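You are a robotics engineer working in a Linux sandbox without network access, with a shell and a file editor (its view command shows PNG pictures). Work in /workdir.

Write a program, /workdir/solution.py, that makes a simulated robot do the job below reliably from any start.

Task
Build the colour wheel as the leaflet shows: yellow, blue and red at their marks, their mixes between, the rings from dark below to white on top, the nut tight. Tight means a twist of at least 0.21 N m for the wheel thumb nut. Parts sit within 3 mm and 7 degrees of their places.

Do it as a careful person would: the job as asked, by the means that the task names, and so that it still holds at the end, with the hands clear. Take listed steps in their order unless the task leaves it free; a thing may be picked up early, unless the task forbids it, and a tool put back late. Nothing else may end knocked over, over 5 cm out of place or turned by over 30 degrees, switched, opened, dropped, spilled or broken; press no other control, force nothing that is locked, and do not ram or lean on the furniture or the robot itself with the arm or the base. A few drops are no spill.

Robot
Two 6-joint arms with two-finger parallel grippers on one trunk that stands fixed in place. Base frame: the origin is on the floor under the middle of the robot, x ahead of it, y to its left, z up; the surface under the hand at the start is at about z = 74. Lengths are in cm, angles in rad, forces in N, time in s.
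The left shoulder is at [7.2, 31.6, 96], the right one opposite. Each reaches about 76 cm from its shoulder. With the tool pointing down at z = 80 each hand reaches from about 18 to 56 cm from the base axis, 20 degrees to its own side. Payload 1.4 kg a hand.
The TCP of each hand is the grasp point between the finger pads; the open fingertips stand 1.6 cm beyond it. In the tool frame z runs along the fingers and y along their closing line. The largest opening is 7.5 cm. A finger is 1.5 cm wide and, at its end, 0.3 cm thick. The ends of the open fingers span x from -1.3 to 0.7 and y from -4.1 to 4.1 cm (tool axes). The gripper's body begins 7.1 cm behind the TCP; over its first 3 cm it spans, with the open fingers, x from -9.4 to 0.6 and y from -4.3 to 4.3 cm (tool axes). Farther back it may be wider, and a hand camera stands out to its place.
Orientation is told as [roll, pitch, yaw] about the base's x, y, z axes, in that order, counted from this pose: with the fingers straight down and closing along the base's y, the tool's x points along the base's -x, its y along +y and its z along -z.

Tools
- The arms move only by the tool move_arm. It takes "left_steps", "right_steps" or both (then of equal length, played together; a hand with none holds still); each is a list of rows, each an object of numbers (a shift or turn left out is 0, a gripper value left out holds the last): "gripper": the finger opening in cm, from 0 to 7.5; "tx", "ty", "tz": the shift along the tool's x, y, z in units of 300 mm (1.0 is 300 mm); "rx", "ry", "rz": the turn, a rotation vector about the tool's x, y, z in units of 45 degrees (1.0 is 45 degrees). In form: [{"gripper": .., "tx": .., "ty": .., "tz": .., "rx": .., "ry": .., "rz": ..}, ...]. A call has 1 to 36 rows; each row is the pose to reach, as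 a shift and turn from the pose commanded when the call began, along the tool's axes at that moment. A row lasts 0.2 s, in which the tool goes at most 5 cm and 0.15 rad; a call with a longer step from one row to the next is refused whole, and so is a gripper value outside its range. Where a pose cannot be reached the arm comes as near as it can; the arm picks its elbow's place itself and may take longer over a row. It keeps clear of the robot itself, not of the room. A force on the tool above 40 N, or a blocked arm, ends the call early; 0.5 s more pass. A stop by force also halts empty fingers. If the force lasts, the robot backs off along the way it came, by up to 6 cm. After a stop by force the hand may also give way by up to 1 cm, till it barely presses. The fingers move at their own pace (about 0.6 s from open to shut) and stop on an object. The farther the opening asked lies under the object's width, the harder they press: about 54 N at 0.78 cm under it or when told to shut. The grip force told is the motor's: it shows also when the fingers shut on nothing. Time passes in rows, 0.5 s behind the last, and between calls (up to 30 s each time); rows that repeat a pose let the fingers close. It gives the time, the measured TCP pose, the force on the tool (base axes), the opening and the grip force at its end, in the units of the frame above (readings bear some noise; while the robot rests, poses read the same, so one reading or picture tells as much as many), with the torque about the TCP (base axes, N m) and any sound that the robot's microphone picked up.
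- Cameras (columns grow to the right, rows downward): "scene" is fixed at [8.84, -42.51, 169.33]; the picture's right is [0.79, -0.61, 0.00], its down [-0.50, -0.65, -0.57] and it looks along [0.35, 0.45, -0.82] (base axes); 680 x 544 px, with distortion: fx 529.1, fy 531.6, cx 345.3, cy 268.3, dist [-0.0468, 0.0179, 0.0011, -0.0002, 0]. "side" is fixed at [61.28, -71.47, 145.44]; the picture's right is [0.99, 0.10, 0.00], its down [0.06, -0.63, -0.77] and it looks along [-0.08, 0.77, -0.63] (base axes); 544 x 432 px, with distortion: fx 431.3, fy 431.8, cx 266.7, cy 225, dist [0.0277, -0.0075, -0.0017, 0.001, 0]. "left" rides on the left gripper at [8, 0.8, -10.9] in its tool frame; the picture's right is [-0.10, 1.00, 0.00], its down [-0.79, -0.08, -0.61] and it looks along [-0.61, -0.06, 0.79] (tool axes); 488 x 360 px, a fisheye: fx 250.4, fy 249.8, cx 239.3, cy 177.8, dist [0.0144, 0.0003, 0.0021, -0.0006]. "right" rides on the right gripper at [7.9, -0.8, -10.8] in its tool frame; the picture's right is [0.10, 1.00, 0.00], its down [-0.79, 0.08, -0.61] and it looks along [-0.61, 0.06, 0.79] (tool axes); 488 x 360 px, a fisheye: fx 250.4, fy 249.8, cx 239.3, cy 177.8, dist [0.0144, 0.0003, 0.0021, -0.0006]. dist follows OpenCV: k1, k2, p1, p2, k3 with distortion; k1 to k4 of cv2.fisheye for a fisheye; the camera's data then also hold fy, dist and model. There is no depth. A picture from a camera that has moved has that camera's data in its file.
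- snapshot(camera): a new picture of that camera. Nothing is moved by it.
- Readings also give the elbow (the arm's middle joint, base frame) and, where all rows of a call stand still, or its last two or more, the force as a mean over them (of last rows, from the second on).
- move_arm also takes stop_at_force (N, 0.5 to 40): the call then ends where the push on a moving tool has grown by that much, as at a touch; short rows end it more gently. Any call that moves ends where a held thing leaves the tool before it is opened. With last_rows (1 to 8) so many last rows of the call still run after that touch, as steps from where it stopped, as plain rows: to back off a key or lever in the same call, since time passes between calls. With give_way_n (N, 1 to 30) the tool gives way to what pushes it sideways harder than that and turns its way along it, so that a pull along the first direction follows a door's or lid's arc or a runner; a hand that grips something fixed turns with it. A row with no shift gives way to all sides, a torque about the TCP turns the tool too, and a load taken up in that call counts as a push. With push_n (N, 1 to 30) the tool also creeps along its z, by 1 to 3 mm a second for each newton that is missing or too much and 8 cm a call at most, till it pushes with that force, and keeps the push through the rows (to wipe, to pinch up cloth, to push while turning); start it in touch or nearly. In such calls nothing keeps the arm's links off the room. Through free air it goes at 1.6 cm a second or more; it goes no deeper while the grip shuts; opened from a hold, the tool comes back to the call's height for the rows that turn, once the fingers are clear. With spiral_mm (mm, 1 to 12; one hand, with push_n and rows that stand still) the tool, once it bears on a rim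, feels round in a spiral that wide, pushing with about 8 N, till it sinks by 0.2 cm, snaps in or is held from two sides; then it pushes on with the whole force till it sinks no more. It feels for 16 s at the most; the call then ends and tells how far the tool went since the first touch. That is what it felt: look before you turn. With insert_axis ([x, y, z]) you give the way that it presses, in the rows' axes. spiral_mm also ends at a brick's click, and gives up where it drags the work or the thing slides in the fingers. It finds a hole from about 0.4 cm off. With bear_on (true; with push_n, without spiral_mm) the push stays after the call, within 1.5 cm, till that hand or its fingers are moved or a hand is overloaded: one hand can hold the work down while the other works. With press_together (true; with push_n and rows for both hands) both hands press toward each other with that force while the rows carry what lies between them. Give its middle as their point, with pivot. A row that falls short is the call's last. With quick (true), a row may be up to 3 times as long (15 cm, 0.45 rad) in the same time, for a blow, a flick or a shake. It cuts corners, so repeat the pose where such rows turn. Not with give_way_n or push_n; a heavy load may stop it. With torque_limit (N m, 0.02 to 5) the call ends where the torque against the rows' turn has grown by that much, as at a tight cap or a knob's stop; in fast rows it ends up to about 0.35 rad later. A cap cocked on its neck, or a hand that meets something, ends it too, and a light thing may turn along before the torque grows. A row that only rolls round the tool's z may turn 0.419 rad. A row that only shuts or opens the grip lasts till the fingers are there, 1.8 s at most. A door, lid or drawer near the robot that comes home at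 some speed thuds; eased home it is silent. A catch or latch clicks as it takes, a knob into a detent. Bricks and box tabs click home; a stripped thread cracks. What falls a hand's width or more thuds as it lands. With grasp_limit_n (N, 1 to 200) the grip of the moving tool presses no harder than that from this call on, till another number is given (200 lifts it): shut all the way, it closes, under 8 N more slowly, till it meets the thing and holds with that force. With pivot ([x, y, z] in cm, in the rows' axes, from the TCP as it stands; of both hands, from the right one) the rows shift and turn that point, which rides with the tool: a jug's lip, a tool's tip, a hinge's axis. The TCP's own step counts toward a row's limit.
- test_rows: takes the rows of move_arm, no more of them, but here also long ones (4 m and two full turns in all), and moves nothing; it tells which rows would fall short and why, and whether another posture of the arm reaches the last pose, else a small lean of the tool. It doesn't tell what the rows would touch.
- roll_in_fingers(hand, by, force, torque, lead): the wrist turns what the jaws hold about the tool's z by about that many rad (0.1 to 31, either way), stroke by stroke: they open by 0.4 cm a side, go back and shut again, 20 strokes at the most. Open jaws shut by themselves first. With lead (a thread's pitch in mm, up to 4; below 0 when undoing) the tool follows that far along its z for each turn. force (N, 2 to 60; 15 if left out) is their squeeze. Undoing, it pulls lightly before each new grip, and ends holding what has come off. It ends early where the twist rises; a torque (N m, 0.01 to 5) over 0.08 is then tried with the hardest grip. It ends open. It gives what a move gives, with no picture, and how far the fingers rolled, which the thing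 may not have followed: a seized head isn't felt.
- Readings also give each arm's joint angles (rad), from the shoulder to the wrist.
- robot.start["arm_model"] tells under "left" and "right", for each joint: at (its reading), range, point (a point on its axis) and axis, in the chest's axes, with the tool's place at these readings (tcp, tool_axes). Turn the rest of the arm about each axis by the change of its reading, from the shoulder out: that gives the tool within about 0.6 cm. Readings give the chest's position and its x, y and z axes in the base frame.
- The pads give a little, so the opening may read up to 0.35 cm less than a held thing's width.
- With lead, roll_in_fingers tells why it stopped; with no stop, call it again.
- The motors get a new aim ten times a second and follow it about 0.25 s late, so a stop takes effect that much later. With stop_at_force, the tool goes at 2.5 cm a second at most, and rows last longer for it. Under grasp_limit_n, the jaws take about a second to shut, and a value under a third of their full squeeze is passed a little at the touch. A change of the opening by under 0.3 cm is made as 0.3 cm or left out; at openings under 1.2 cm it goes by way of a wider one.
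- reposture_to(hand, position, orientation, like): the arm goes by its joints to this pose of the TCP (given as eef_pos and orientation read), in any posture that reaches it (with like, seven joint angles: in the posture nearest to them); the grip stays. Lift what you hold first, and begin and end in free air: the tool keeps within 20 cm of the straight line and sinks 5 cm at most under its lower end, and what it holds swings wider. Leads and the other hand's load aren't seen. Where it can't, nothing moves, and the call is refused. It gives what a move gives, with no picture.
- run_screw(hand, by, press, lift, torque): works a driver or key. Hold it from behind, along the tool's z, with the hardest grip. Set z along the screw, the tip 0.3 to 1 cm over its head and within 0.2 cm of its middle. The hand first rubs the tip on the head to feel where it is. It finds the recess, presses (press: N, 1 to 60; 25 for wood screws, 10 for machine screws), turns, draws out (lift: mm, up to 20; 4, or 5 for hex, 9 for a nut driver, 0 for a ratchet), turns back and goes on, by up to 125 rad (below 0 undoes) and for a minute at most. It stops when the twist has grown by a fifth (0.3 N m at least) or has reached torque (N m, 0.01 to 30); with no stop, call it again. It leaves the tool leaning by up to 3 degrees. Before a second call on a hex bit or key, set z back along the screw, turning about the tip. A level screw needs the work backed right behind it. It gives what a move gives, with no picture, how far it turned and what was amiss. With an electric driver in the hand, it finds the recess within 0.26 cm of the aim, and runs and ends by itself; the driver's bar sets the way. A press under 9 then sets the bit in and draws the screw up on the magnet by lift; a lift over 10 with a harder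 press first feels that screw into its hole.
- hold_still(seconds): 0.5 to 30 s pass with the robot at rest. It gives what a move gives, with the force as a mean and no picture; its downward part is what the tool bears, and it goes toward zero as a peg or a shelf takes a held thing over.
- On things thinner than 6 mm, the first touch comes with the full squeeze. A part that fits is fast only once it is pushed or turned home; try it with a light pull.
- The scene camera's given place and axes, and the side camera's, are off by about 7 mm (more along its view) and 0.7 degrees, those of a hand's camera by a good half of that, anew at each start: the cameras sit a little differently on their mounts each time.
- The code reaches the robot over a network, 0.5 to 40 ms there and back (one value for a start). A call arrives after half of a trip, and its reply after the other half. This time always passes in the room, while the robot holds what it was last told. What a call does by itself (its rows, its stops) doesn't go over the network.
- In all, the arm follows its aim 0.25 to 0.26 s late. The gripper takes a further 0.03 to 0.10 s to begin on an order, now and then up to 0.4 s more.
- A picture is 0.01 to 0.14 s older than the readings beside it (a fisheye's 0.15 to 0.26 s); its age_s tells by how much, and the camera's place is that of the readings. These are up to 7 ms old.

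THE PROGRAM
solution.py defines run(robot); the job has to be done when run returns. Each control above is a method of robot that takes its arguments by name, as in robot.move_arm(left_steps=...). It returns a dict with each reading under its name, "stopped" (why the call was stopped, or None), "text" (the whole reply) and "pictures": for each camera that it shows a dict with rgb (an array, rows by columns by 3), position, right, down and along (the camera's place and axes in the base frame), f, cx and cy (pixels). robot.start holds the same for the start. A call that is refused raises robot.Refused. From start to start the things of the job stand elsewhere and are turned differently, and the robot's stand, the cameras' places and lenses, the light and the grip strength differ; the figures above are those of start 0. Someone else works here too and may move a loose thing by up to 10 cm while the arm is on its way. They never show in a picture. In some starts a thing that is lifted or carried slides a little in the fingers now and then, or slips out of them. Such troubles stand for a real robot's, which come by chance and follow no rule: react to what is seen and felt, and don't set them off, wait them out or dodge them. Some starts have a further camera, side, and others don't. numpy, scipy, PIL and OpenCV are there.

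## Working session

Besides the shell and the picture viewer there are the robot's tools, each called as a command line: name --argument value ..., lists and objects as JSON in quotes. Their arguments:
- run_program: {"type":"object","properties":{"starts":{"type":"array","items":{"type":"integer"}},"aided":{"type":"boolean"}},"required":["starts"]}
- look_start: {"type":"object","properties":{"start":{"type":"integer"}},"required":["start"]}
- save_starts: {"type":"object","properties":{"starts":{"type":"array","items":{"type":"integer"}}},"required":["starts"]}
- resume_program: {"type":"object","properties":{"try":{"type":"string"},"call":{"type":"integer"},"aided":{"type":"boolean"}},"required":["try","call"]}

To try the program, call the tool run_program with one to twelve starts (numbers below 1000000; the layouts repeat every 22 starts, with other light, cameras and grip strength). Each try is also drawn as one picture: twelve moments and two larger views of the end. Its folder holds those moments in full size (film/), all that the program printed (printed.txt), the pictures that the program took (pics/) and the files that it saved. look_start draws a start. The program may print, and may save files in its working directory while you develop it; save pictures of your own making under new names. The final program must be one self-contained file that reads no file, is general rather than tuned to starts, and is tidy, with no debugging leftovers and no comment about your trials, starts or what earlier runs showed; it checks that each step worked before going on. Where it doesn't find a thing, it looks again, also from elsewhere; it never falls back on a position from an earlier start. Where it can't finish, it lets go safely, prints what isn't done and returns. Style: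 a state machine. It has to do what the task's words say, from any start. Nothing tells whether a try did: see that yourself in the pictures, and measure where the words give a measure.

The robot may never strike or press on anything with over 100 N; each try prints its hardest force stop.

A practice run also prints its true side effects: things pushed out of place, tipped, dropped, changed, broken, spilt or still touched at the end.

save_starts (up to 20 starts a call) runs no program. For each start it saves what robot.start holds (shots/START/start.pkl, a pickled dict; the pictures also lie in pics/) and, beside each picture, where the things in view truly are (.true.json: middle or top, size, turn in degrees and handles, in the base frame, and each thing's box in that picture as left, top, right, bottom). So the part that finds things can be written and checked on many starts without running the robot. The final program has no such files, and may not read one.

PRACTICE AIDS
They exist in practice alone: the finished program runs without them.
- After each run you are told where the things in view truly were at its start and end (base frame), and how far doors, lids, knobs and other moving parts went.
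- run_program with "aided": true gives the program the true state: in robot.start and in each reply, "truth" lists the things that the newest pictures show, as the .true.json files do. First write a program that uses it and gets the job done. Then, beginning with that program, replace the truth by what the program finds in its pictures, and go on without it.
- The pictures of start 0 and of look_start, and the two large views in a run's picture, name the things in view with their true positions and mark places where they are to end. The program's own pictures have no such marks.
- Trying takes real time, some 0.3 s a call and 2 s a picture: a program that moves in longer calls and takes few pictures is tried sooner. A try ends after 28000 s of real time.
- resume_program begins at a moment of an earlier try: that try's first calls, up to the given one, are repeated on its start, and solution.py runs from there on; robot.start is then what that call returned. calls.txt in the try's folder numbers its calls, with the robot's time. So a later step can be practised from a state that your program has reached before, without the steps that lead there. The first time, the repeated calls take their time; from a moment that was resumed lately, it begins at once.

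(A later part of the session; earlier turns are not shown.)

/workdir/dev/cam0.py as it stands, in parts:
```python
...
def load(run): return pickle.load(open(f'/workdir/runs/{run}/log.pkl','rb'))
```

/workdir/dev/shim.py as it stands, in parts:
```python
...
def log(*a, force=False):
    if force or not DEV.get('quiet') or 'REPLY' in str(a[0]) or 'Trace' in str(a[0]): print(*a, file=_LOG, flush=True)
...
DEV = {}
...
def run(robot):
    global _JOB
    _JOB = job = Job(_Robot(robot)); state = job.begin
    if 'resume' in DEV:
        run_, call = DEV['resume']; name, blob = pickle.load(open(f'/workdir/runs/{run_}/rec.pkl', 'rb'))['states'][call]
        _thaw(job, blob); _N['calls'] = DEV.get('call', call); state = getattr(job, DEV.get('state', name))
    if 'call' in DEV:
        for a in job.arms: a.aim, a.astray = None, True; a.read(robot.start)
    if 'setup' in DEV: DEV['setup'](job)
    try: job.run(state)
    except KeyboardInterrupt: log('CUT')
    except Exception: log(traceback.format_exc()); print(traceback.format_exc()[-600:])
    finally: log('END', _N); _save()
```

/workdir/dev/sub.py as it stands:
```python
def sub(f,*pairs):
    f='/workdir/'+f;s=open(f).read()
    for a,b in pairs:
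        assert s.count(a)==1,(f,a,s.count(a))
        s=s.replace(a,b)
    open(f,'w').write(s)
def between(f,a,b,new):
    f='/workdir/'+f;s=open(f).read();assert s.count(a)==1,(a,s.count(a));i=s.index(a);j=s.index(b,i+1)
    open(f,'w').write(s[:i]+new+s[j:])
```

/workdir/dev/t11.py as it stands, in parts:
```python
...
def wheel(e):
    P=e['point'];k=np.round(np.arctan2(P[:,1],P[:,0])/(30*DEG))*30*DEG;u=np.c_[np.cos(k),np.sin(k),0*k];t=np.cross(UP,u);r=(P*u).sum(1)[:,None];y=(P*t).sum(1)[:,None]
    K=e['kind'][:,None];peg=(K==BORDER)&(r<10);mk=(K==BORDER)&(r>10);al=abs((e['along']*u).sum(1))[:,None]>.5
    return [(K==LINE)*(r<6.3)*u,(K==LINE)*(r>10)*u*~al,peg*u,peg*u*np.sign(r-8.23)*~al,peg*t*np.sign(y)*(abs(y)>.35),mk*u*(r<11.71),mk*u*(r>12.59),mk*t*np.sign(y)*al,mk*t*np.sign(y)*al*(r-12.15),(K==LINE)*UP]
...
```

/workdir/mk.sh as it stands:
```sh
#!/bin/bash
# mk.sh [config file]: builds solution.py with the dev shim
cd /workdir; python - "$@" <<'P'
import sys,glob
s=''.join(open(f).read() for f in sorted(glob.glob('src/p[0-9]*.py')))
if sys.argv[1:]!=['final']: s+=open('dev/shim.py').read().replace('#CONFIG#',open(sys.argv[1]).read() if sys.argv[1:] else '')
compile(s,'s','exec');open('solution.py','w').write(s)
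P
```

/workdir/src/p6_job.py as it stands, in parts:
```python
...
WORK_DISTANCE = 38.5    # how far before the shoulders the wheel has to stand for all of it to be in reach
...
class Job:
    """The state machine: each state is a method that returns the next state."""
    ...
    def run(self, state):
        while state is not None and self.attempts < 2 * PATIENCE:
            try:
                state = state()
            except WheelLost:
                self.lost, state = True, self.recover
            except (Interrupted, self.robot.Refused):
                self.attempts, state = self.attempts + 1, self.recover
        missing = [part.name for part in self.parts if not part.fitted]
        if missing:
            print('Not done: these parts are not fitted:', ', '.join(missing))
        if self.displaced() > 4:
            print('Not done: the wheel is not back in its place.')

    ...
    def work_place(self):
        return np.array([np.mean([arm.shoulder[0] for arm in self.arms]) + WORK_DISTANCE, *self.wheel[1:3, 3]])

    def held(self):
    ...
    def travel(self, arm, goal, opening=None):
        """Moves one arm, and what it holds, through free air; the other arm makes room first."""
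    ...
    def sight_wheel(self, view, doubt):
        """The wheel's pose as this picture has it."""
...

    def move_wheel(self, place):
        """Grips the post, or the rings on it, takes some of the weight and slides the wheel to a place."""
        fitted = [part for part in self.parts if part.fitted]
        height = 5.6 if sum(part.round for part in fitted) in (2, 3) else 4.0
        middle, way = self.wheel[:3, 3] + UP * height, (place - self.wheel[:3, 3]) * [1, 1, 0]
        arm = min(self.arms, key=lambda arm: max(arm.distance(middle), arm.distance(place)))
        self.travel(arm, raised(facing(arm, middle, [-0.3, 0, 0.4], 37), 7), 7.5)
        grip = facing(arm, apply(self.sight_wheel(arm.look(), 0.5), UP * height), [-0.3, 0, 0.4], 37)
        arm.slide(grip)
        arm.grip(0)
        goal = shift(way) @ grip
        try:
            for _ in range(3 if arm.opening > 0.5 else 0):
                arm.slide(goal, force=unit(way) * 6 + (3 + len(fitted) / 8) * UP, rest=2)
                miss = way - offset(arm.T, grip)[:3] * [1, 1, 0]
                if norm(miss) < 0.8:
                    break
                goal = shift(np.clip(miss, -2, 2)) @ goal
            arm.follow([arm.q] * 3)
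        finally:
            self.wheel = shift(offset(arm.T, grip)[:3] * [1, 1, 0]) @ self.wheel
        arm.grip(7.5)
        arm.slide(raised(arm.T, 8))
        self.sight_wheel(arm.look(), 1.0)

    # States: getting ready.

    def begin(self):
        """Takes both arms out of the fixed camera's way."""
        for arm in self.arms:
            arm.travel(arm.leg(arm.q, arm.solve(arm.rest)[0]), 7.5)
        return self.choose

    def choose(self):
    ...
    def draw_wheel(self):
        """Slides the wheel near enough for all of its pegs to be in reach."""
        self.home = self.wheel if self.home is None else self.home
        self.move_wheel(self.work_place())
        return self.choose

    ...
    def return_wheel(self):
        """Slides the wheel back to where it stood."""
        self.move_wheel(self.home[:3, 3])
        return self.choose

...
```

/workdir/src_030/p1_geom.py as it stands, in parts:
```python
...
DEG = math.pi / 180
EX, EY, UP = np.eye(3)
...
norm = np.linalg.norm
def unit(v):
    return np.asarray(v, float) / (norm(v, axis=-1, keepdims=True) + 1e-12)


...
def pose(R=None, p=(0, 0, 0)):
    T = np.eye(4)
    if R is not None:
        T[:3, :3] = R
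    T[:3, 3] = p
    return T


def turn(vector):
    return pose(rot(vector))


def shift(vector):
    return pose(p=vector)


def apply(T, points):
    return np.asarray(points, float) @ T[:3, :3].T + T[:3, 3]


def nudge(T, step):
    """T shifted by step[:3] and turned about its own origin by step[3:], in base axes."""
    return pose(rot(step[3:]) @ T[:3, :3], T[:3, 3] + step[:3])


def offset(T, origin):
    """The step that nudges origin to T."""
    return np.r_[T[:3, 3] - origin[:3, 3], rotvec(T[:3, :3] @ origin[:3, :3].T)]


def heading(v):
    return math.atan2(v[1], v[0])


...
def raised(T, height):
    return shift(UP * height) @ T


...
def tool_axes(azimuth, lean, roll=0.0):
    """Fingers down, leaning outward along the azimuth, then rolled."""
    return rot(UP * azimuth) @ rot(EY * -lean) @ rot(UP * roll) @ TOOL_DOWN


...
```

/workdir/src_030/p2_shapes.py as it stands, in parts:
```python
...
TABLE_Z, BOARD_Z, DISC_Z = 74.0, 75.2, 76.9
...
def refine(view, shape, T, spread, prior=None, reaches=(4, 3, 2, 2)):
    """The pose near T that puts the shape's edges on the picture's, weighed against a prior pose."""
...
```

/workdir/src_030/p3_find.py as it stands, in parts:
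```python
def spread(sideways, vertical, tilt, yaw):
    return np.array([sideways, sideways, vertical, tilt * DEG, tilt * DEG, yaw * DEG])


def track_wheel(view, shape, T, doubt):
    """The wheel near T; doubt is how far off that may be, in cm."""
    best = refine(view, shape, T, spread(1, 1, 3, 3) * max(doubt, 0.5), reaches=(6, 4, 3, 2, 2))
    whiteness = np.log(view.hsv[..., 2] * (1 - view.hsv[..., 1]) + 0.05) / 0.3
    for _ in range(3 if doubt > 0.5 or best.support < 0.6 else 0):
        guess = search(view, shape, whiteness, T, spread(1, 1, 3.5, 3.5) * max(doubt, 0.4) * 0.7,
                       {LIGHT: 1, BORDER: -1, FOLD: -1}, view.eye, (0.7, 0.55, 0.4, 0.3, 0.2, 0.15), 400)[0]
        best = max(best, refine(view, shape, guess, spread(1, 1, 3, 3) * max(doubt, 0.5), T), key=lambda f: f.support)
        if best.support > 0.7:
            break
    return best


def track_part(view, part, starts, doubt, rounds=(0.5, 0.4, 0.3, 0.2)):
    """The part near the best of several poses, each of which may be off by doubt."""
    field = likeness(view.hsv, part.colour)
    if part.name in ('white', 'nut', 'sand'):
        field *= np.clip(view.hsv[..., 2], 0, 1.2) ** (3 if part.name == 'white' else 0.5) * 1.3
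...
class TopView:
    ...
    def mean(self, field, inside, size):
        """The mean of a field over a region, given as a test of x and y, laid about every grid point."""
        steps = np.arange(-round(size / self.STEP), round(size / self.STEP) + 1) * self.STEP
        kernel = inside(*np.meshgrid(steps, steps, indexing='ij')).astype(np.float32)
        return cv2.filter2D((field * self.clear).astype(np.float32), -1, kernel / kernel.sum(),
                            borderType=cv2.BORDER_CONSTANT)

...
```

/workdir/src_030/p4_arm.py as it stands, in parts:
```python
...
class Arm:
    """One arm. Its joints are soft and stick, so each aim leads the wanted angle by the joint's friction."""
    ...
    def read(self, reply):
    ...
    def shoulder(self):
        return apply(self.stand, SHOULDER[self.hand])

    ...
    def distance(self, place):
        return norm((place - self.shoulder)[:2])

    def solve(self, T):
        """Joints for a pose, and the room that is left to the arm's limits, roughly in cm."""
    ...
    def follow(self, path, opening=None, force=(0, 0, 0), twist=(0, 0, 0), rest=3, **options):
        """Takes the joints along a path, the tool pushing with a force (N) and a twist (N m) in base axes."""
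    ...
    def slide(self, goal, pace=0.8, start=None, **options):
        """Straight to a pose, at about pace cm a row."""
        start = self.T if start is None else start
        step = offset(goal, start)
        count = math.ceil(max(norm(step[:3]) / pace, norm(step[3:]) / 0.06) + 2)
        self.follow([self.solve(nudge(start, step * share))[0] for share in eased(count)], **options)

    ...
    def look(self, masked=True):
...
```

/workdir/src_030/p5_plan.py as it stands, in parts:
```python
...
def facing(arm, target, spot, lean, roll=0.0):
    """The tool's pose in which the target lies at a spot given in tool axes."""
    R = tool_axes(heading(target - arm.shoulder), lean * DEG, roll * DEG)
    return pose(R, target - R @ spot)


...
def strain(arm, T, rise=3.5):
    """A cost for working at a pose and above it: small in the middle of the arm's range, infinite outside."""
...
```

View /workdir/v/a.png

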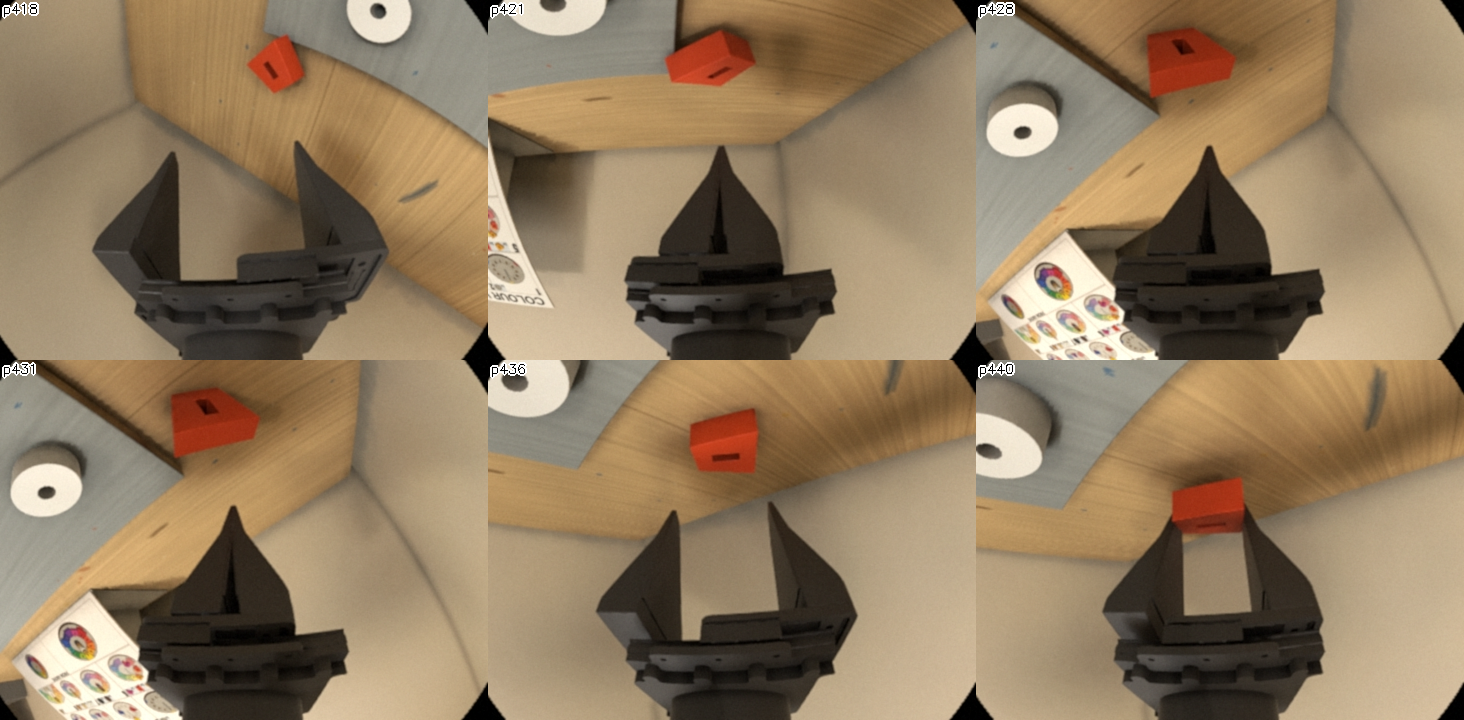

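```bash
cd /workdir && cat > /tmp/e1.py <<'E'
exec(open('/workdir/dev/sub.py').read())
sub('src/p3_find.py',
("""        if best.support > 0.7:
            break
    return best


def track_part""","""        if best.support > 0.7:
            break
    # The pegs look the same after every twelfth of a turn; only marks, printed lines and blocks tell these apart.
    turned = max((refine(view, shape, best.T @ turn(UP * k * 30 * DEG), spread(0.5, 0.5, 1.5, 1.5), reaches=(3, 2))
                  for k in (-2, -1, 1, 2)), key=lambda fit: fit.support)
    return turned if turned.support > best.support + 0.05 else best


def track_part"""))
between('src/p6_job.py',"    def move_wheel(self, place):","    # States: getting ready.",'''    def move_wheel(self, goal):
        """Grips the post, or the rings on it, takes some of the weight and steers the wheel to a pose by sight."""
        fitted = [part for part in self.parts if part.fitted]
        rings = sum(part.round for part in fitted)
        R = tool_axes(0, 37 * DEG)
        grip = pose(R, UP * (5.6 if rings in (2, 3) else 4.0) - R @ [-0.3, 0, 0.4])
        arm = min(self.arms, key=lambda arm: max(arm.distance(T[:3, 3]) for T in (self.wheel, goal)))
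        for share in (0, 0.3, 0.6, 1):      # fingers that point along the way turn the wheel least
            aside = turn(UP * share * heading(self.wheel[:3, 3] - arm.shoulder))
            if all(strain(arm, shift(T[:3, 3]) @ aside @ grip, 7) < 2 for T in (self.wheel, goal)):
                break
        self.travel(arm, shift(self.wheel[:3, 3] + 7 * UP) @ aside @ grip, 7.5)
        aimed = shift(self.sight_wheel(arm.look(), 0.5)[:3, 3]) @ aside @ grip
        arm.slide(aimed)
        arm.grip(0)
        for _ in range(4 if arm.opening > 0.5 else 0):
            miss, start = offset(goal, self.wheel) * [1, 1, 1, 1, 1, not rings], arm.T
            if norm(miss[:3]) < 0.8 and abs(miss[5]) < 5 * DEG:
                break
            miss[5] = np.clip(miss[5], -15 * DEG, 15 * DEG)
            aimed = nudge(aimed, miss)
            try:
                arm.slide(aimed, force=np.clip(norm(miss[:3]), 0, 1) * unit(miss[:3]) * 6 + (3 + len(fitted) / 8) * UP, rest=2)
                arm.follow([arm.q] * 3)
            finally:
                self.wheel = nudge(self.wheel, offset(arm.T, start) * [1, 1, 0, 0, 0, not rings])
            self.sight_wheel(arm.look(), 1.0)
        arm.grip(7.5)
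        arm.slide(raised(arm.T, 8))
        self.sight_wheel(arm.look(), 1.0)

''')
sub('src/p6_job.py',
("""        return np.array([np.mean([arm.shoulder[0] for arm in self.arms]) + WORK_DISTANCE, *self.wheel[1:3, 3]])
""","""        return np.array([np.mean([arm.shoulder[0] for arm in self.arms]) + WORK_DISTANCE, *self.wheel[1:3, 3]])
"""),
("self.move_wheel(self.work_place())","self.move_wheel(pose(self.home[:3, :3], self.work_place()))"),
("self.move_wheel(self.home[:3, 3])","self.move_wheel(self.home)"),
("""            except (Interrupted, self.robot.Refused):
                self.attempts, state = self.attempts + 1, self.recover
""","""            except (Interrupted, self.robot.Refused):
                for arm in self.arms:       # a stop resets what both arms were commanded
                    arm.astray = True
                self.attempts, state = self.attempts + 1, self.recover
"""))
E
python /tmp/e1.py; cat > dev/t61.py <<'E'
exec(open('/workdir/dev/base.py').read())
class R: start=pickle.load(open('/workdir/shots/0/start.pkl','rb'))
for h in ('left','right'):
    a=Arm(R,h)
    for y in (-6,0,6,12):
      for x in (56,54,44):
        out=[]
        for share in (0,0.3,0.6,1):
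            Rr=tool_axes(0,37*DEG);grip=pose(Rr,UP*4-Rr@[-0.3,0,0.4]);p=np.array([x,y,DISC_Z])
            T=shift(p)@turn(UP*share*heading(p-a.shoulder))@grip;out.append(strain(a,T,7))
        print(h,x,y,np.array(out),a.solve(shift(p)@grip)[0]/DEG)
E
python dev/t61.py
```

```text
left 56 -6 [ inf  inf 3.52 1.91] [-39.46  76.79  23.42  50.31  67.75 -33.49]
left 54 -6 [ inf 1.3  0.77 0.64] [-40.78  67.04  42.83  41.14  67.1  -34.74]
left 44 -6 [0.29 0.22 0.17 0.16] [-48.61  47.52  79.7   27.02  63.46 -42.37]
left 56 0 [0.7  0.5  0.42 0.38] [-34.45  58.93  59.06  30.88  70.31 -28.88]
left 54 0 [0.43 0.34 0.29 0.27] [-35.71  54.54  67.42  27.32  69.65 -30.02]
left 44 0 [0.19 0.15 0.12 0.11] [-43.39  38.56  96.38  17.12  65.84 -37.24]
left 56 6 [0.3  0.26 0.24 0.23] [-28.76  50.53  75.41  21.36  73.35 -23.81]
left 54 6 [0.23 0.21 0.19 0.18] [-29.9   46.76  82.38  18.46  72.72 -24.81]
left 44 6 [0.14 0.11 0.1  0.1 ] [-37.1   31.35 109.34   9.08  68.94 -31.3 ]
left 56 12 [0.2  0.18 0.17 0.17] [-22.37  44.79  86.39  14.71  76.9  -18.31]
left 54 12 [0.17 0.15 0.15 0.14] [-23.33  41.21  92.87  12.    76.35 -19.12]
left 44 12 [0.13 0.12 0.12 0.11] [-29.57  25.55 119.45   2.55  72.91 -24.51]
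right 56 -6 [0.3  0.26 0.24 0.23] [ 28.76  50.53  75.41  21.36 106.65  23.81]
right 54 -6 [0.23 0.21 0.19 0.18] [ 29.9   46.76  82.38  18.46 107.28  24.81]
right 44 -6 [0.14 0.11 0.1  0.1 ] [ 37.1   31.35 109.34   9.08 111.06  31.3 ]
right 56 0 [0.7  0.5  0.42 0.38] [ 34.45  58.93  59.06  30.88 109.69  28.88]
right 54 0 [0.43 0.34 0.29 0.27] [ 35.71  54.54  67.42  27.32 110.35  30.02]
right 44 0 [0.19 0.15 0.12 0.11] [ 43.39  38.56  96.38  17.12 114.16  37.24]
right 56 6 [ inf  inf 3.52 1.91] [ 39.46  76.79  23.42  50.31 112.25  33.49]
right 54 6 [ inf 1.3  0.77 0.64] [ 40.78  67.04  42.83  41.14 112.9   34.74]
right 44 6 [0.29 0.22 0.17 0.16] [ 48.61  47.52  79.7   27.02 116.54  42.37]
right 56 12 [inf inf inf inf] [ 43.84  81.9   13.94  56.34 114.37  37.67]
right 54 12 [inf inf inf inf] [ 45.18  81.66  13.94  57.12 115.    38.97]
right 44 12 [0.96 0.44 0.31 0.27] [ 52.93  59.9   55.92  40.45 118.38  46.78]
```

```bash
cd /workdir && python - <<'E'
exec(open('/workdir/dev/sub.py').read())
sub('dev/shim.py',("""        run_, call = DEV['resume']; name""","""        if isinstance(DEV['resume'], list):
            def gap(rc):
                d = pickle.loads(pickle.load(open(f'/workdir/runs/{rc[0]}/rec.pkl', 'rb'))['states'][rc[1]][1])
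                return sum(norm(a.q - x['q']) for a, x in zip(job.arms, d['_arms']))
            DEV['resume'] = min(DEV['resume'], key=gap); log('RESUME', DEV['resume'])
        run_, call = DEV['resume']; name"""))
E
cat > dev/c31.py <<'E'
DEV.update(resume=[('030_start7',59),('030_start9',59),('030_start15',58),('030_start16',59)], until='red', max_states=12)
E
./mk.sh dev/c31.py; python - <<'E'
import pickle
for r,c in [('030_start7',59),('030_start9',59),('030_start15',58),('030_start16',59)]:
    print(pickle.load(open(f'/workdir/runs/{r}/rec.pkl','rb'))['states'][c][0])
E
sed -n 55,62p runs/030_start7/calls.txt
```

```text
choose
choose
choose
choose
55 133.9 s move_arm
56 133.9 s snapshot
57 140.0 s move_arm
58 140.0 s snapshot
59 140.1 s snapshot
60 154.9 s move_arm
61 155.6 s move_arm
62 155.7 s snapshot
```

resume_program --try "030_start7" --call 59

```text
start 7: the program ran to its end; ended at 182 s after 20 calls; force stops 0; side effects: none; picture: runs/031_start7/film.png
truly, at the start (base frame, cm): wheel base middle [54.0, 1.0, 80.8], turned -90.0 degrees; yellow colour block middle [53.5, 29.6, 76.1], turned -130.0 degrees; lime colour block middle [45.6, -39.9, 76.1], turned 133.0 degrees; green colour block middle [35.8, 42.7, 74.9], turned 42.0 degrees; teal colour block middle [35.2, -20.3, 74.9], turned -112.0 degrees; blue colour block middle [53.6, 39.3, 76.1], turned -62.0 degrees; indigo colour block middle [43.9, -28.0, 76.1], turned -105.0 degrees; violet colour block middle [72.0, 38.3, 76.0], turned -146.0 degrees; magenta colour block middle [62.2, -40.9, 76.1], turned -99.0 degrees; red colour block middle [50.6, -18.5, 76.1], turned 105.0 degrees; vermilion colour block middle [67.9, 22.4, 76.1], turned -143.0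 degrees; orange colour block middle [71.1, -40.9, 76.1], turned 26.0 degrees; amber colour block middle [43.9, 44.9, 75.9], turned 42.0 degrees; black tone ring middle [63.9, -19.0, 76.0], turned -89.0 degrees; umber tone ring middle [53.0, 21.0, 76.0], turned -90.0 degrees; ochre tone ring middle [53.0, -37.0, 76.0], turned -90.0 degrees
truly, at the end (base frame, cm): wheel base middle [43.6, 1.1, 80.8], turned -70.0 degrees; yellow colour block middle [53.1, 29.5, 76.1], turned -130.0 degrees; lime colour block middle [45.3, -40.0, 76.1], turned 134.0 degrees; green colour block middle [35.8, 42.7, 74.9], turned 42.0 degrees; teal colour block middle [35.2, -20.3, 74.9], turned -112.0 degrees; blue colour block middle [53.2, 39.2, 76.1], turned -62.0 degrees; indigo colour block middle [43.6, -28.1, 76.1], turned -105.0 degrees; violet colour block middle [71.7, 38.3, 75.9], turned -146.0 degrees; magenta colour block middle [61.9, -41.0, 76.1], turned -98.0 degrees; red colour block middle [50.2, -18.6, 76.1], turned 105.0 degrees; vermilion colour block middle [67.5, 22.4, 76.1], turned -142.0 degrees; orange colour block middle [70.9, -40.9, 76.1], turned 27.0 degrees; amber colour block middle [43.6, 44.9, 75.8], turned 39.0 degrees; black tone ring middle [63.5, -19.1, 76.0], turned -89.0 degrees; umber tone ring middle [52.6, 20.9, 76.0], turned -90.0 degrees; ochre tone ring middle [52.7, -37.1, 76.0], turned -90.0 degrees
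```

resume_program --try "030_start9" --call 59

```text
start 9: the program ran to its end; ended at 172 s after 19 calls; force stops 0; side effects: none; picture: runs/032_start9/film.png
truly, at the start (base frame, cm): wheel base middle [54.0, 11.0, 80.8], turned -90.0 degrees; yellow colour block middle [35.2, 30.5, 74.9], turned 74.0 degrees; lime colour block middle [44.8, -32.0, 76.1], turned -16.0 degrees; green colour block middle [36.1, 42.1, 74.9], turned 23.0 degrees; teal colour block middle [33.9, -10.0, 74.9], turned -142.0 degrees; blue colour block middle [51.8, 41.4, 76.1], turned -89.0 degrees; indigo colour block middle [35.7, -18.4, 74.9], turned 117.0 degrees; violet colour block middle [61.7, 40.4, 76.1], turned -25.0 degrees; magenta colour block middle [70.5, -20.2, 76.1], turned -84.0 degrees; red colour block middle [43.9, -10.6, 76.1], turned -166.0 degrees; vermilion colour block middle [71.2, 43.5, 76.1], turned -101.0 degrees; orange colour block middle [68.4, -27.5, 76.1], turned 89.0 degrees; amber colour block middle [40.8, 53.3, 76.1], turned -156.0 degrees; black tone ring middle [62.0, -9.0, 76.0], turned -90.0 degrees; umber tone ring middle [53.0, 31.0, 76.0], turned -90.0 degrees; ochre tone ring middle [51.7, -31.8, 76.0], turned 177.0 degrees
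truly, at the end (base frame, cm): wheel base middle [43.4, 11.0, 80.8], turned -107.0 degrees; yellow colour block middle [35.2, 30.5, 74.9], turned 74.0 degrees; lime colour block middle [44.3, -31.9, 76.1], turned -16.0 degrees; green colour block middle [36.1, 42.1, 74.9], turned 23.0 degrees; teal colour block middle [33.9, -10.0, 74.9], turned -142.0 degrees; blue colour block middle [51.4, 41.5, 76.1], turned -89.0 degrees; indigo colour block middle [35.7, -18.4, 74.9], turned 117.0 degrees; violet colour block middle [61.3, 40.5, 76.1], turned -25.0 degrees; magenta colour block middle [70.1, -20.2, 76.1], turned -84.0 degrees; red colour block middle [43.4, -10.6, 76.1], turned -166.0 degrees; vermilion colour block middle [70.7, 43.5, 76.1], turned -101.0 degrees; orange colour block middle [67.9, -27.5, 76.1], turned 89.0 degrees; amber colour block middle [40.4, 53.4, 76.1], turned -156.0 degrees; black tone ring middle [61.5, -9.0, 76.0], turned -90.0 degrees; umber tone ring middle [52.6, 31.0, 76.0], turned -90.0 degrees; ochre tone ring middle [51.2, -31.7, 76.0], turned 177.0 degrees
```

resume_program --try "030_start16" --call 59

```text
start 16: the program ran to its end; ended at 180 s after 19 calls; force stops 0; side effects: none; picture: runs/033_start16/film.png
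truly, at the start (base frame, cm): wheel base middle [54.0, -4.0, 80.8], turned -90.0 degrees; yellow colour block middle [53.5, 24.6, 76.1], turned -130.0 degrees; lime colour block middle [54.5, -48.6, 75.6], turned 175.0 degrees; green colour block middle [34.5, 18.6, 74.9], turned 105.0 degrees; teal colour block middle [53.5, -22.2, 76.1], turned -82.0 degrees; blue colour block middle [51.2, 35.2, 76.1], turned -64.0 degrees; indigo colour block middle [45.8, -52.0, 74.9], turned 51.0 degrees; violet colour block middle [68.3, 14.8, 76.1], turned -35.0 degrees; magenta colour block middle [64.1, -34.7, 76.1], turned 81.0 degrees; red colour block middle [44.3, -27.7, 76.1], turned 117.0 degrees; vermilion colour block middle [71.1, 31.4, 76.1], turned 12.0 degrees; orange colour block middle [69.4, -22.3, 76.1], turned 96.0 degrees; amber colour block middle [36.1, 39.0, 74.9], turned -118.0 degrees; black tone ring middle [60.2, -21.8, 76.0], turned 174.0 degrees; umber tone ring middle [53.0, 16.0, 76.0], turned -90.0 degrees; ochre tone ring middle [53.0, -42.0, 76.0], turned -90.0 degrees
truly, at the end (base frame, cm): wheel base middle [43.2, -3.9, 80.8], turned -69.0 degrees; yellow colour block middle [53.1, 24.5, 76.1], turned -130.0 degrees; lime colour block middle [54.3, -48.6, 75.6], turned 178.0 degrees; green colour block middle [34.5, 18.6, 74.9], turned 105.0 degrees; teal colour block middle [53.2, -22.3, 76.1], turned -82.0 degrees; blue colour block middle [50.7, 35.1, 76.1], turned -64.0 degrees; indigo colour block middle [45.8, -52.0, 74.9], turned 51.0 degrees; violet colour block middle [67.8, 14.8, 76.1], turned -35.0 degrees; magenta colour block middle [63.8, -34.8, 76.1], turned 81.0 degrees; red colour block middle [43.9, -27.8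, 76.1], turned 117.0 degrees; vermilion colour block middle [70.6, 31.4, 76.1], turned 12.0 degrees; orange colour block middle [69.0, -22.3, 76.1], turned 97.0 degrees; amber colour block middle [36.1, 39.0, 74.9], turned -118.0 degrees; black tone ring middle [59.8, -21.9, 76.0], turned 175.0 degrees; umber tone ring middle [52.6, 15.9, 76.0], turned -90.0 degrees; ochre tone ring middle [52.6, -42.1, 76.0], turned -90.0 degrees
```

```bash
cd /workdir && for r in 031_start7 032_start9 033_start16; do cat runs/$r/log.txt | cut -c1-150; done; cat > dev/t62.py <<'E'
exec(open('/workdir/dev/base.py').read())
for run in sys.argv[1:]:
    D=pickle.load(open(f'/workdir/runs/{run}/rec.pkl','rb'));print(run)
    for r in D['rec']:
        if r['name']=='wheel': print(r['i'],len(r['fitted']),r['T'][:3,3],'yaw %.1f'%(heading(r['T'][:3,0])/DEG),'up',r['T'][:3,2]/DEG,'sup %.2f'%r['sup'])
E
python dev/t62.py 031_start7 032_start9 033_start16
```

```text
RESUME ('030_start7', 59)
S choose red c59 t0 a1 
S draw_wheel red c59 t0 a2 
  c61 r n31 at [53.74  2.74 88.14] miss [ 0.02  0.08  0.1   0.38 -0.34 -0.13] op7.50 tw0.04
   #0 wheel 0.91/287 [ 0.02  0.05  0.16  0.11 -0.22  0.07] 
  c63 r n11 at [53.77  2.89 81.31] miss [ 0.03  0.18  0.11  0.28 -0.18 -0.01] op7.50 tw0.00
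  c64 grip (0,) op0.97 50.9
  c65 r n15 at [45.72  3.18 81.39] miss [ 1.64  0.52  0.19  0.73 -4.39 -0.2 ] F [-6.   -0.03  3.  ] op0.97 tw0.09
  c66 r n3 at [45.81  2.95 81.26] miss [ 0.09 -0.23 -0.12 -0.26 -0.08 -0.32] op0.97 tw0.05
   #1 wheel 0.23/114 [ 0.31 -0.15  0.17 -0.05 -0.37  0.14] 
   #2 wheel 0.82/334 [ 0.35 -0.16  0.18 -0.06 -0.18 16.24] 
  c68 r n7 at [42.88  2.98 81.22] miss [ 0.76  0.63  0.02 -0.37 -2.44  1.93] F [-5.93 -0.93  3.  ] op0.97 tw0.19
  c69 r n3 at [43.01  2.97 81.29] miss [ 0.14 -0.02  0.07  0.09 -0.35 -0.32] op0.97 tw-0.08
   #3 wheel 0.23/116 [ 0.12 -0.14  0.19 -0.21 -0.27  0.58] 
   #4 wheel 0.82/330 [ 0.1  -0.19  0.18 -0.13 -0.31 16.9 ] 
  c71 r n7 at [43.15  2.97 81.22] miss [ 0.3   0.76  0.02  0.76 -0.35  1.45] F [ 4.39 -0.85  3.  ] op0.99 tw0.11
  c72 r n3 at [42.99  3.15 81.2 ] miss [-0.16  0.18 -0.02  0.11  0.12  0.26] op0.99 tw0.05
   #5 wheel 0.25/117 [-0.05 -0.16  0.06 -0.16  0.11 -1.46] 
   #6 wheel 0.78/329 [-0.12 -0.18  0.04 -0.05 -0.02 14.99] 
  c74 r n7 at [43.32  2.92 81.21] miss [-0.4   0.86  0.01  0.42  0.71  1.48] F [ 5.22 -0.87  3.  ] op0.97 tw0.18
  c75 r n3 at [43.23  3.13 81.21] miss [-0.09  0.21 -0.    0.24  0.09  0.26] op0.97 tw0.07
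   #7 wheel 0.25/118 [-0.14 -0.09  0.05 -0.31  0.25 -1.46] 
   #8 wheel 0.82/326 [-0.2  -0.11  0.04 -0.17  0.13 14.89] 
  c77 grip (7.5,) op7.50 0.0
  c78 r n12 at [43.46  3.   88.84] miss [ 0.05 -0.04 -0.43 -0.37  0.31 -0.16] op7.50 tw0.05
   #9 wheel 0.92/289 [ 0.03  0.08  0.02 -0.06 -0.    0.04] 
S choose red c79 t182 a2 
S inspect red c79 t182 a3 
CUT
END {'calls': 79, 'pics': 6, 't': 181.8, 'states': 4, 'last': 5, 'inner': 0}
RESUME ('030_start9', 59)
S choose red c59 t0 a1 
S draw_wheel red c59 t0 a2 
  c60 l n23 at [54.2  11.88 87.84] miss [-0.11  0.09 -0.2   0.11 -0.05  0.12] op7.51 tw-0.01
   #0 wheel 0.91/281 [-0.09  0.13 -0.01  0.21  0.07  0.02] 
  c62 l n11 at [54.02 11.81 81.1 ] miss [-0.21 -0.11  0.08  0.1   0.05  0.08] op7.51 tw-0.03
  c63 grip (0,) op0.96 55.9
  c64 l n15 at [45.12 11.34 81.01] miss [ 1.09 -0.45 -0.01 -0.26 -3.21 -0.4 ] F [-6.   -0.07  3.  ] op0.96 tw-0.09
  c65 l n3 at [45.2  11.4  81.03] miss [ 0.07  0.05  0.02 -0.07 -0.1   0.13] op0.96 tw-0.04
   #1 wheel 0.22/109 [ 0.33 -0.11  0.12  0.03 -0.46 -0.04] 
   #2 wheel 0.82/318 [  0.47  -0.14   0.14   0.13  -0.05 -15.15] 
  c67 l n7 at [42.73 11.37 81.03] miss [ 0.51 -0.83  0.    0.41 -2.02 -2.08] F [-5.85  1.33  3.  ] op0.96 tw-0.14
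  c68 l n3 at [42.81 11.29 81.02] miss [ 0.08 -0.08 -0.01 -0.26 -0.14  0.24] op0.96 tw-0.07
   #3 wheel 0.24/115 [ 0.05  0.28  0.1   0.2  -0.19 -0.11] 
   #4 wheel 0.80/308 [  0.09   0.29   0.09   0.18  -0.02 -15.9 ] 
  c70 l n7 at [43.19 11.3  81.14] miss [ 0.49 -1.13  0.11 -1.26 -0.35 -2.47] F [2.88 1.34 3.  ] op1.00 tw-0.19
  c71 l n3 at [43.06 11.19 81.1 ] miss [-0.13 -0.11 -0.03  0.05  0.55 -0.19] op1.00 tw-0.08
   #5 wheel 0.25/108 [-0.18  0.23  0.1   0.19  0.05  1.05] 
   #6 wheel 0.81/314 [ -0.15   0.27   0.09   0.06   0.13 -13.64] 
  c73 l n8 at [43.39 11.07 81.16] miss [ 0.31 -1.42  0.14 -1.96  0.61 -2.93] F [2.3  0.39 3.  ] op0.96 tw-0.24
  c74 l n3 at [43.33 10.96 81.15] miss [-0.07 -0.11 -0.02 -0.11  0.12 -0.18] op0.96 tw-0.03
   #7 wheel 0.26/109 [-0.26  0.19  0.09  0.13 -0.1  -0.71] 
   #8 wheel 0.82/318 [ -0.23   0.19   0.1    0.08   0.05 -14.57] 
  c76 grip (7.5,) op7.51 0.1
  c77 l n12 at [43.17 11.32 88.98] miss [-0.05  0.21 -0.17  0.26  0.34  0.19] op7.51 tw-0.04
   #9 wheel 0.90/294 [0.01 0.09 0.   0.08 0.02 0.03] 
S choose red c78 t172 a2 
S inspect red c78 t172 a3 
CUT
END {'calls': 78, 'pics': 6, 't': 171.8, 'states': 4, 'last': 5, 'inner': 0}
RESUME ('030_start16', 59)
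S choose red c59 t0 a1 
S draw_wheel red c59 t0 a2 
  c60 r n29 at [54.98 -3.22 88.21] miss [ 0.12 -0.08  0.17  0.01 -0.4   0.02] op7.51 tw0.03
   #0 wheel 0.87/279 [-0.1  -0.08  0.05 -0.11 -0.05  0.18] 
  c62 r n11 at [54.91 -3.28 81.41] miss [ 0.15 -0.06  0.33  0.04 -0.39 -0.24] op7.51 tw0.03
  c63 grip (0,) op0.96 54.8
  c64 r n16 at [45.85 -2.74 81.33] miss [ 1.57  0.4   0.25  0.21 -4.58  0.08] F [-6.    0.05  3.  ] op0.96 tw0.08
  c65 r n3 at [45.94 -2.85 81.35] miss [ 0.08 -0.11  0.02 -0.09 -0.12 -0.21] op0.96 tw-0.03
   #1 wheel 0.78/315 [ 0.37 -0.05  0.17 -0.07 -0.2  18.58] 
  c67 r n7 at [43.4  -2.92 81.29] miss [ 0.99  0.52  0.2  -0.84 -2.89  2.49] F [-5.93 -0.93  3.  ] op0.96 tw0.31
  c68 r n3 at [43.53 -2.79 81.3 ] miss [ 0.13  0.12  0.02  0.19 -0.28  0.  ] op0.96 tw-0.01
   #2 wheel 0.64/261 [ 0.06 -0.18  0.1  -0.36  0.03 75.78] 
  c70 r n8 at [43.66 -2.61 81.34] miss [ 0.77  1.    0.25  0.5  -1.35  2.13] F [ 2.84 -1.04  3.  ] op0.99 tw0.14
  c71 r n3 at [43.63 -2.52 81.33] miss [-0.03  0.09 -0.01  0.13  0.07  0.19] op0.99 tw-0.08
   #3 wheel 0.21/104 [-0.03 -0.13  0.09 -0.19 -0.03 -1.36] 
   #4 wheel 0.73/305 [ -0.09  -0.16   0.08   0.04  -0.14 -44.8 ] 
  c73 r n8 at [43.88 -2.64 81.34] miss [ 0.53  1.26  0.25  0.87 -1.02  3.11] F [ 2.77 -1.72  3.  ] op0.99 tw0.27
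  c74 r n3 at [43.87 -2.53 81.32] miss [-0.02  0.11 -0.01  0.16  0.06  0.21] op0.99 tw0.02
   #5 wheel 0.78/314 [-0.13 -0.11  0.05 -0.13 -0.2  13.  ] 
  c76 grip (7.5,) op7.48 0.0
  c77 r n12 at [43.9  -2.92 88.93] miss [-0.03 -0.14 -0.45 -0.63  0.51 -0.17] op7.48 tw0.03
   #6 wheel 0.84/284 [ 0.12  0.01  0.02  0.01 -0.11 -0.03] 
S choose red c78 t180 a2 
S inspect red c78 t180 a3 
CUT
END {'calls': 78, 'pics': 6, 't': 180.0, 'states': 4, 'last': 5, 'inner': 0}
031_start7
0 0 [54.22  2.71 77.06] yaw -0.5 up [-0.22 -0.11 57.3 ] sup 0.91
1 0 [46.48  2.98 77.07] yaw -0.4 up [-0.37  0.05 57.29] sup 0.23
2 0 [46.52  2.97 77.08] yaw 15.7 up [-0.19  0.04 57.3 ] sup 0.82
3 0 [43.84  2.85 77.09] yaw 3.4 up [-0.27  0.21 57.29] sup 0.23
4 0 [43.83  2.8  77.08] yaw 19.7 up [-0.32  0.08 57.29] sup 0.82
5 0 [43.75  2.82 76.96] yaw 3.4 up [ 0.11  0.16 57.3 ] sup 0.25
6 0 [43.69  2.8  76.94] yaw 19.9 up [-0.03  0.04 57.3 ] sup 0.78
7 0 [43.78  2.69 76.95] yaw 3.4 up [ 0.25  0.3  57.29] sup 0.25
8 0 [43.72  2.67 76.94] yaw 19.8 up [ 0.11  0.18 57.3 ] sup 0.82
9 0 [43.75  2.75 76.92] yaw 19.8 up [-0.    0.06 57.3 ] sup 0.92
032_start9
0 0 [54.71 11.92 76.89] yaw 0.1 up [ 0.07 -0.21 57.3 ] sup 0.91
1 0 [46.18 11.41 77.02] yaw -0.3 up [-0.46 -0.03 57.29] sup 0.22
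2 0 [46.32 11.38 77.04] yaw -15.4 up [-0.06 -0.12 57.3 ] sup 0.82
3 0 [43.98 11.56 77.  ] yaw -2.1 up [-0.19 -0.2  57.3 ] sup 0.24
4 0 [44.03 11.57 76.99] yaw -17.9 up [-0.05 -0.17 57.3 ] sup 0.80
5 0 [44.1  11.69 77.  ] yaw -2.6 up [ 0.05 -0.19 57.3 ] sup 0.25
6 0 [44.12 11.73 76.99] yaw -17.3 up [ 0.13 -0.08 57.3 ] sup 0.81
7 0 [44.13 11.69 76.99] yaw -3.5 up [-0.1  -0.13 57.3 ] sup 0.26
8 0 [44.16 11.69 77.  ] yaw -17.4 up [ 0.04 -0.08 57.3 ] sup 0.82
9 0 [44.17 11.78 76.9 ] yaw -17.4 up [ 0.02 -0.08 57.3 ] sup 0.90
033_start16
0 0 [55.24 -3.22 76.95] yaw -0.3 up [-0.05  0.11 57.3 ] sup 0.87
1 0 [46.64 -2.85 77.07] yaw 18.2 up [-0.21  0.04 57.3 ] sup 0.78
2 0 [44.29 -2.97 77.  ] yaw 81.6 up [-0.19  0.28 57.29] sup 0.64
3 0 [44.37 -2.82 76.99] yaw 65.1 up [-0.03  0.19 57.3 ] sup 0.21
4 0 [44.31 -2.85 76.98] yaw 21.7 up [-0.14  0.01 57.3 ] sup 0.73
5 0 [44.41 -2.98 76.95] yaw 20.7 up [-0.22  0.11 57.3 ] sup 0.78
6 0 [44.53 -2.97 76.92] yaw 20.7 up [-0.11 -0.01 57.3 ] sup 0.84
```

```bash
cd /workdir && cat > dev/c32.py <<'E'
def _test(s):
    R = tool_axes(heading(s.wheel[:3,3]-s.arms[1].shoulder), 37 * DEG)
    grip = pose(R, UP * 4.0 - R @ [-0.3, 0, 0.4]); arm = s.arms[1]
    s.travel(arm, shift(s.wheel[:3, 3] + 7 * UP) @ grip, 7.5)
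    aimed = shift(s.sight_wheel(arm.look(), 0.5)[:3, 3]) @ grip
    arm.slide(aimed); arm.grip(0)
    def rep():
        T = s.sight_wheel(arm.look(), 1.0); log('WHEEL', T[:3,3], 'yaw %.1f' % (heading(T[:3,0])/DEG), 'up', T[:3,2]/DEG, 'F', arm.reply['right_ft_force'])
    for f, h in ((3, 0.5), (3, 1.0), (3, 1.5), (3, 2.0), (3, 2.5)):
        arm.slide(raised(aimed, h), force=f * UP); rep()
    way = np.array([-10.5, 0, 0])
    arm.slide(shift(way) @ raised(aimed, 2.5), force=3 * UP); s.wheel = shift(way) @ s.wheel; rep()
    arm.slide(shift(way) @ aimed); rep()
    arm.grip(7.5); arm.slide(raised(arm.T, 8)); rep()
    raise KeyboardInterrupt
Job.test = _test
DEV.update(resume=[('030_start7',59),('030_start9',59),('030_start15',58),('030_start16',59)], state='test')
E
./mk.sh dev/c32.py
```

```text
(no output)
```

resume_program --try "030_start7" --call 59

```text
start 7: the program ran to its end; ended at 179 s after 22 calls; force stops 0; side effects: none; picture: runs/034_start7/film.png
truly, at the start (base frame, cm): wheel base middle [54.0, 1.0, 80.8], turned -90.0 degrees; yellow colour block middle [53.5, 29.6, 76.1], turned -130.0 degrees; lime colour block middle [45.6, -39.9, 76.1], turned 133.0 degrees; green colour block middle [35.8, 42.7, 74.9], turned 42.0 degrees; teal colour block middle [35.2, -20.3, 74.9], turned -112.0 degrees; blue colour block middle [53.6, 39.3, 76.1], turned -62.0 degrees; indigo colour block middle [43.9, -28.0, 76.1], turned -105.0 degrees; violet colour block middle [72.0, 38.3, 76.0], turned -146.0 degrees; magenta colour block middle [62.2, -40.9, 76.1], turned -99.0 degrees; red colour block middle [50.6, -18.5, 76.1], turned 105.0 degrees; vermilion colour block middle [67.9, 22.4, 76.1], turned -143.0 degrees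; orange colour block middle [71.1, -40.9, 76.1], turned 26.0 degrees; amber colour block middle [43.9, 44.9, 75.9], turned 42.0 degrees; black tone ring middle [63.9, -19.0, 76.0], turned -89.0 degrees; umber tone ring middle [53.0, 21.0, 76.0], turned -90.0 degrees; ochre tone ring middle [53.0, -37.0, 76.0], turned -90.0 degrees
truly, at the end (base frame, cm): wheel base middle [44.1, -2.1, 80.8], turned -124.0 degrees; yellow colour block middle [53.4, 29.6, 76.1], turned -130.0 degrees; lime colour block middle [45.5, -39.9, 76.1], turned 133.0 degrees; green colour block middle [35.8, 42.7, 74.9], turned 42.0 degrees; teal colour block middle [35.2, -20.3, 74.9], turned -112.0 degrees; blue colour block middle [53.5, 39.3, 76.1], turned -62.0 degrees; indigo colour block middle [43.8, -28.0, 76.1], turned -105.0 degrees; violet colour block middle [71.9, 38.3, 76.0], turned -146.0 degrees; magenta colour block middle [62.1, -40.9, 76.1], turned -99.0 degrees; red colour block middle [50.4, -18.5, 76.1], turned 105.0 degrees; vermilion colour block middle [67.8, 22.4, 76.1], turned -143.0 degrees; orange colour block middle [71.0, -40.9, 76.1], turned 26.0 degrees; amber colour block middle [43.8, 44.9, 75.8], turned 41.0 degrees; black tone ring middle [63.8, -19.0, 76.0], turned -89.0 degrees; umber tone ring middle [52.9, 21.0, 76.0], turned -90.0 degrees; ochre tone ring middle [52.9, -37.0, 76.0], turned -90.0 degrees
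```

```bash
cd /workdir && cat runs/034_start7/log.txt | cut -c1-150
```

```text
RESUME ('030_start7', 59)
  c61 r n31 at [53.81  2.47 88.13] miss [ 0.01  0.07  0.1   0.08 -0.13  0.09] op7.50 tw0.04
   #0 wheel 0.90/297 [-0.02  0.05  0.14  0.14 -0.17  0.25] 
  c63 r n11 at [53.85  2.56 81.26] miss [ 0.07  0.11  0.08 -0.02 -0.17  0.15] op7.50 tw0.03
  c64 grip (0,) op0.97 50.8
  c65 r n3 at [53.89  2.54 81.28] miss [ 0.12  0.09 -0.4  -0.07 -0.28 -0.25] F [0. 0. 3.] op0.97 tw0.05
   #1 wheel 0.83/322 [-0.03  0.01  0.25 -0.   -0.27 -0.12] 
WHEEL [54.14  2.72 77.15] yaw -0.4 up [-0.27  0.   57.3 ] F [4.9, 1.9, -6.6]
  c67 r n4 at [53.87  2.45 81.28] miss [ 0.1  -0.   -0.9  -0.01 -0.09 -0.3 ] F [0. 0. 3.] op0.97 tw0.00
   #2 wheel 0.84/322 [-0.02 -0.09  0.25  0.03 -0.23 -0.09] 
WHEEL [54.13  2.63 77.15] yaw -0.5 up [-0.23 -0.03 57.3 ] F [3.8, 2.8, -11.4]
  c69 r n4 at [53.95  2.31 81.4 ] miss [ 0.17 -0.14 -1.28 -0.01 -0.03 -0.52] F [0. 0. 3.] op0.97 tw0.01
   #3 wheel 0.84/325 [ 0.08 -0.14  0.37  0.09 -0.36 -0.24] 
WHEEL [54.21  2.49 77.27] yaw -0.7 up [-0.37 -0.09 57.29] F [4.2, 2.6, -11.4]
  c71 r n5 at [53.58  2.2  81.43] miss [-0.2  -0.25 -1.76 -0.58  1.1  -0.44] F [0. 0. 3.] op0.97 tw0.04
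   #4 wheel 0.83/322 [-0.38 -0.1   0.38  0.2  -0.32  0.1 ] 
WHEEL [53.83  2.39 77.28] yaw -0.6 up [-0.32 -0.2  57.29] F [3.7, 0.6, -10.9]
  c73 r n5 at [53.32  2.03 81.51] miss [-0.45 -0.42 -2.17 -1.11  1.85 -0.41] F [0. 0. 3.] op0.97 tw-0.06
   #5 wheel 0.83/324 [-0.25 -0.17  0.45  0.18 -0.36  0.01] 
WHEEL [53.58  2.22 77.35] yaw -0.6 up [-0.36 -0.18 57.29] F [2.7, 0.7, -11.0]
  c75 r n15 at [43.61 -0.45 81.38] miss [ 0.33 -2.9  -2.3  -3.03  2.86 -5.66] F [0. 0. 3.] op0.99 tw-0.15
   #6 wheel 0.82/332 [  1.02  -2.41   0.27  -0.04  -0.12 -33.76] 
WHEEL [44.1  -0.19 77.17] yaw -34.4 up [-0.1   0.07 57.3 ] F [6.1, -3.8, -9.0]
  c77 r n6 at [43.6  -0.39 81.14] miss [ 0.32 -2.85 -0.04 -2.95  2.59 -4.78] op0.99 tw-0.16
   #7 wheel 0.83/335 [-0.02  0.08  0.03  0.09 -0.03 -0.04] 
WHEEL [44.08 -0.12 76.93] yaw -34.4 up [-0.03 -0.09 57.3 ] F [-3.4, -11.3, 14.7]
  c79 grip (7.5,) op7.50 0.1
  c80 r n12 at [43.09  2.45 88.67] miss [-0.07 -0.05 -0.19 -0.02  0.17  0.19] op7.50 tw-0.04
   #8 wheel 0.90/271 [ 0.15 -0.2   0.08  0.19 -0.21 -0.29] 
WHEEL [44.23 -0.32 76.98] yaw -34.7 up [-0.21 -0.19 57.3 ] F [0.0, -0.4, -1.6]
CUT
END {'calls': 81, 'pics': 9, 't': 179.0, 'last': 8, 'inner': 0}
```

```bash
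cd /workdir && cat > /tmp/e2.py <<'E'
exec(open('/workdir/dev/sub.py').read())
sub('src/p3_find.py',
("""    turned = max((refine(view, shape, best.T @ turn(UP * k * 30 * DEG), spread(0.5, 0.5, 1.5, 1.5), reaches=(3, 2))
                  for k in (-2, -1, 1, 2)), key=lambda fit: fit.support)
    return turned if turned.support > best.support + 0.05 else best
""","""    fits = [refine(view, shape, best.T @ turn(UP * k * 30 * DEG), spread(0.5, 0.5, 1.5, 1.5), reaches=(3, 2))
            for k in (0, -1, 1, -2, 2)]
    turned = max(fits, key=lambda fit: fit.support)
    return turned if turned.support > max(best.support, fits[0].support) + 0.05 else max(best, fits[0], key=lambda fit: fit.support - 0.05 * (fit is not best))
"""))
between('src/p6_job.py',"    def move_wheel(self, goal):","    # States: getting ready.",'''    def move_wheel(self, place):
        """Grips the post, or the rings on it, takes some of the weight and slides the wheel to a place.

        The wheel turns toward the side on which it bears, so the hand leans it against any turn that shows.
        """
        fitted = [part for part in self.parts if part.fitted]
        height = 5.6 if sum(part.round for part in fitted) in (2, 3) else 4.0
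        middle, goal = self.wheel[:3, 3] + UP * height, pose(self.wheel[:3, :3], place)
        arm = min(self.arms, key=lambda arm: max(arm.distance(middle), arm.distance(place)))
        self.travel(arm, raised(facing(arm, middle, [-0.3, 0, 0.4], 37), 7), 7.5)
        aimed = facing(arm, apply(self.sight_wheel(arm.look(), 0.5), UP * height), [-0.3, 0, 0.4], 37)
        arm.slide(aimed)
        arm.grip(0)
        for _ in range(10 if arm.opening > 0.5 else 0):
            miss, start = offset(goal, self.wheel), arm.T
            if norm(miss[:3]) < 0.8 or norm((aimed - start)[:3, 3]) > 7:
                break
            way = unit(miss[:3])
            aimed = shift(way * min(norm(miss[:3]), 2.3)) @ aimed
            lean = np.r_[0, 0, 0, -way * np.clip(0.4 * miss[5], -3 * DEG, 3 * DEG)]
            try:
                arm.slide(nudge(aimed, lean), force=6 * way + (3 + len(fitted) / 8) * UP, rest=2)
            finally:
                self.wheel = shift((arm.T - start)[:3, 3] * [1, 1, 0]) @ self.wheel
            self.sight_wheel(arm.look(), 1.0)
        arm.follow([arm.q] * 3)
        arm.grip(7.5)
        arm.slide(raised(arm.T, 8))
        self.sight_wheel(arm.look(), 1.0)

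''')
sub('src/p6_job.py',
("self.move_wheel(pose(self.home[:3, :3], self.work_place()))","self.move_wheel(self.work_place())"),
("self.move_wheel(self.home)","self.move_wheel(self.home[:3, 3])"))
E
python /tmp/e2.py; ./mk.sh dev/c31.py
```

```text
(no output)
```

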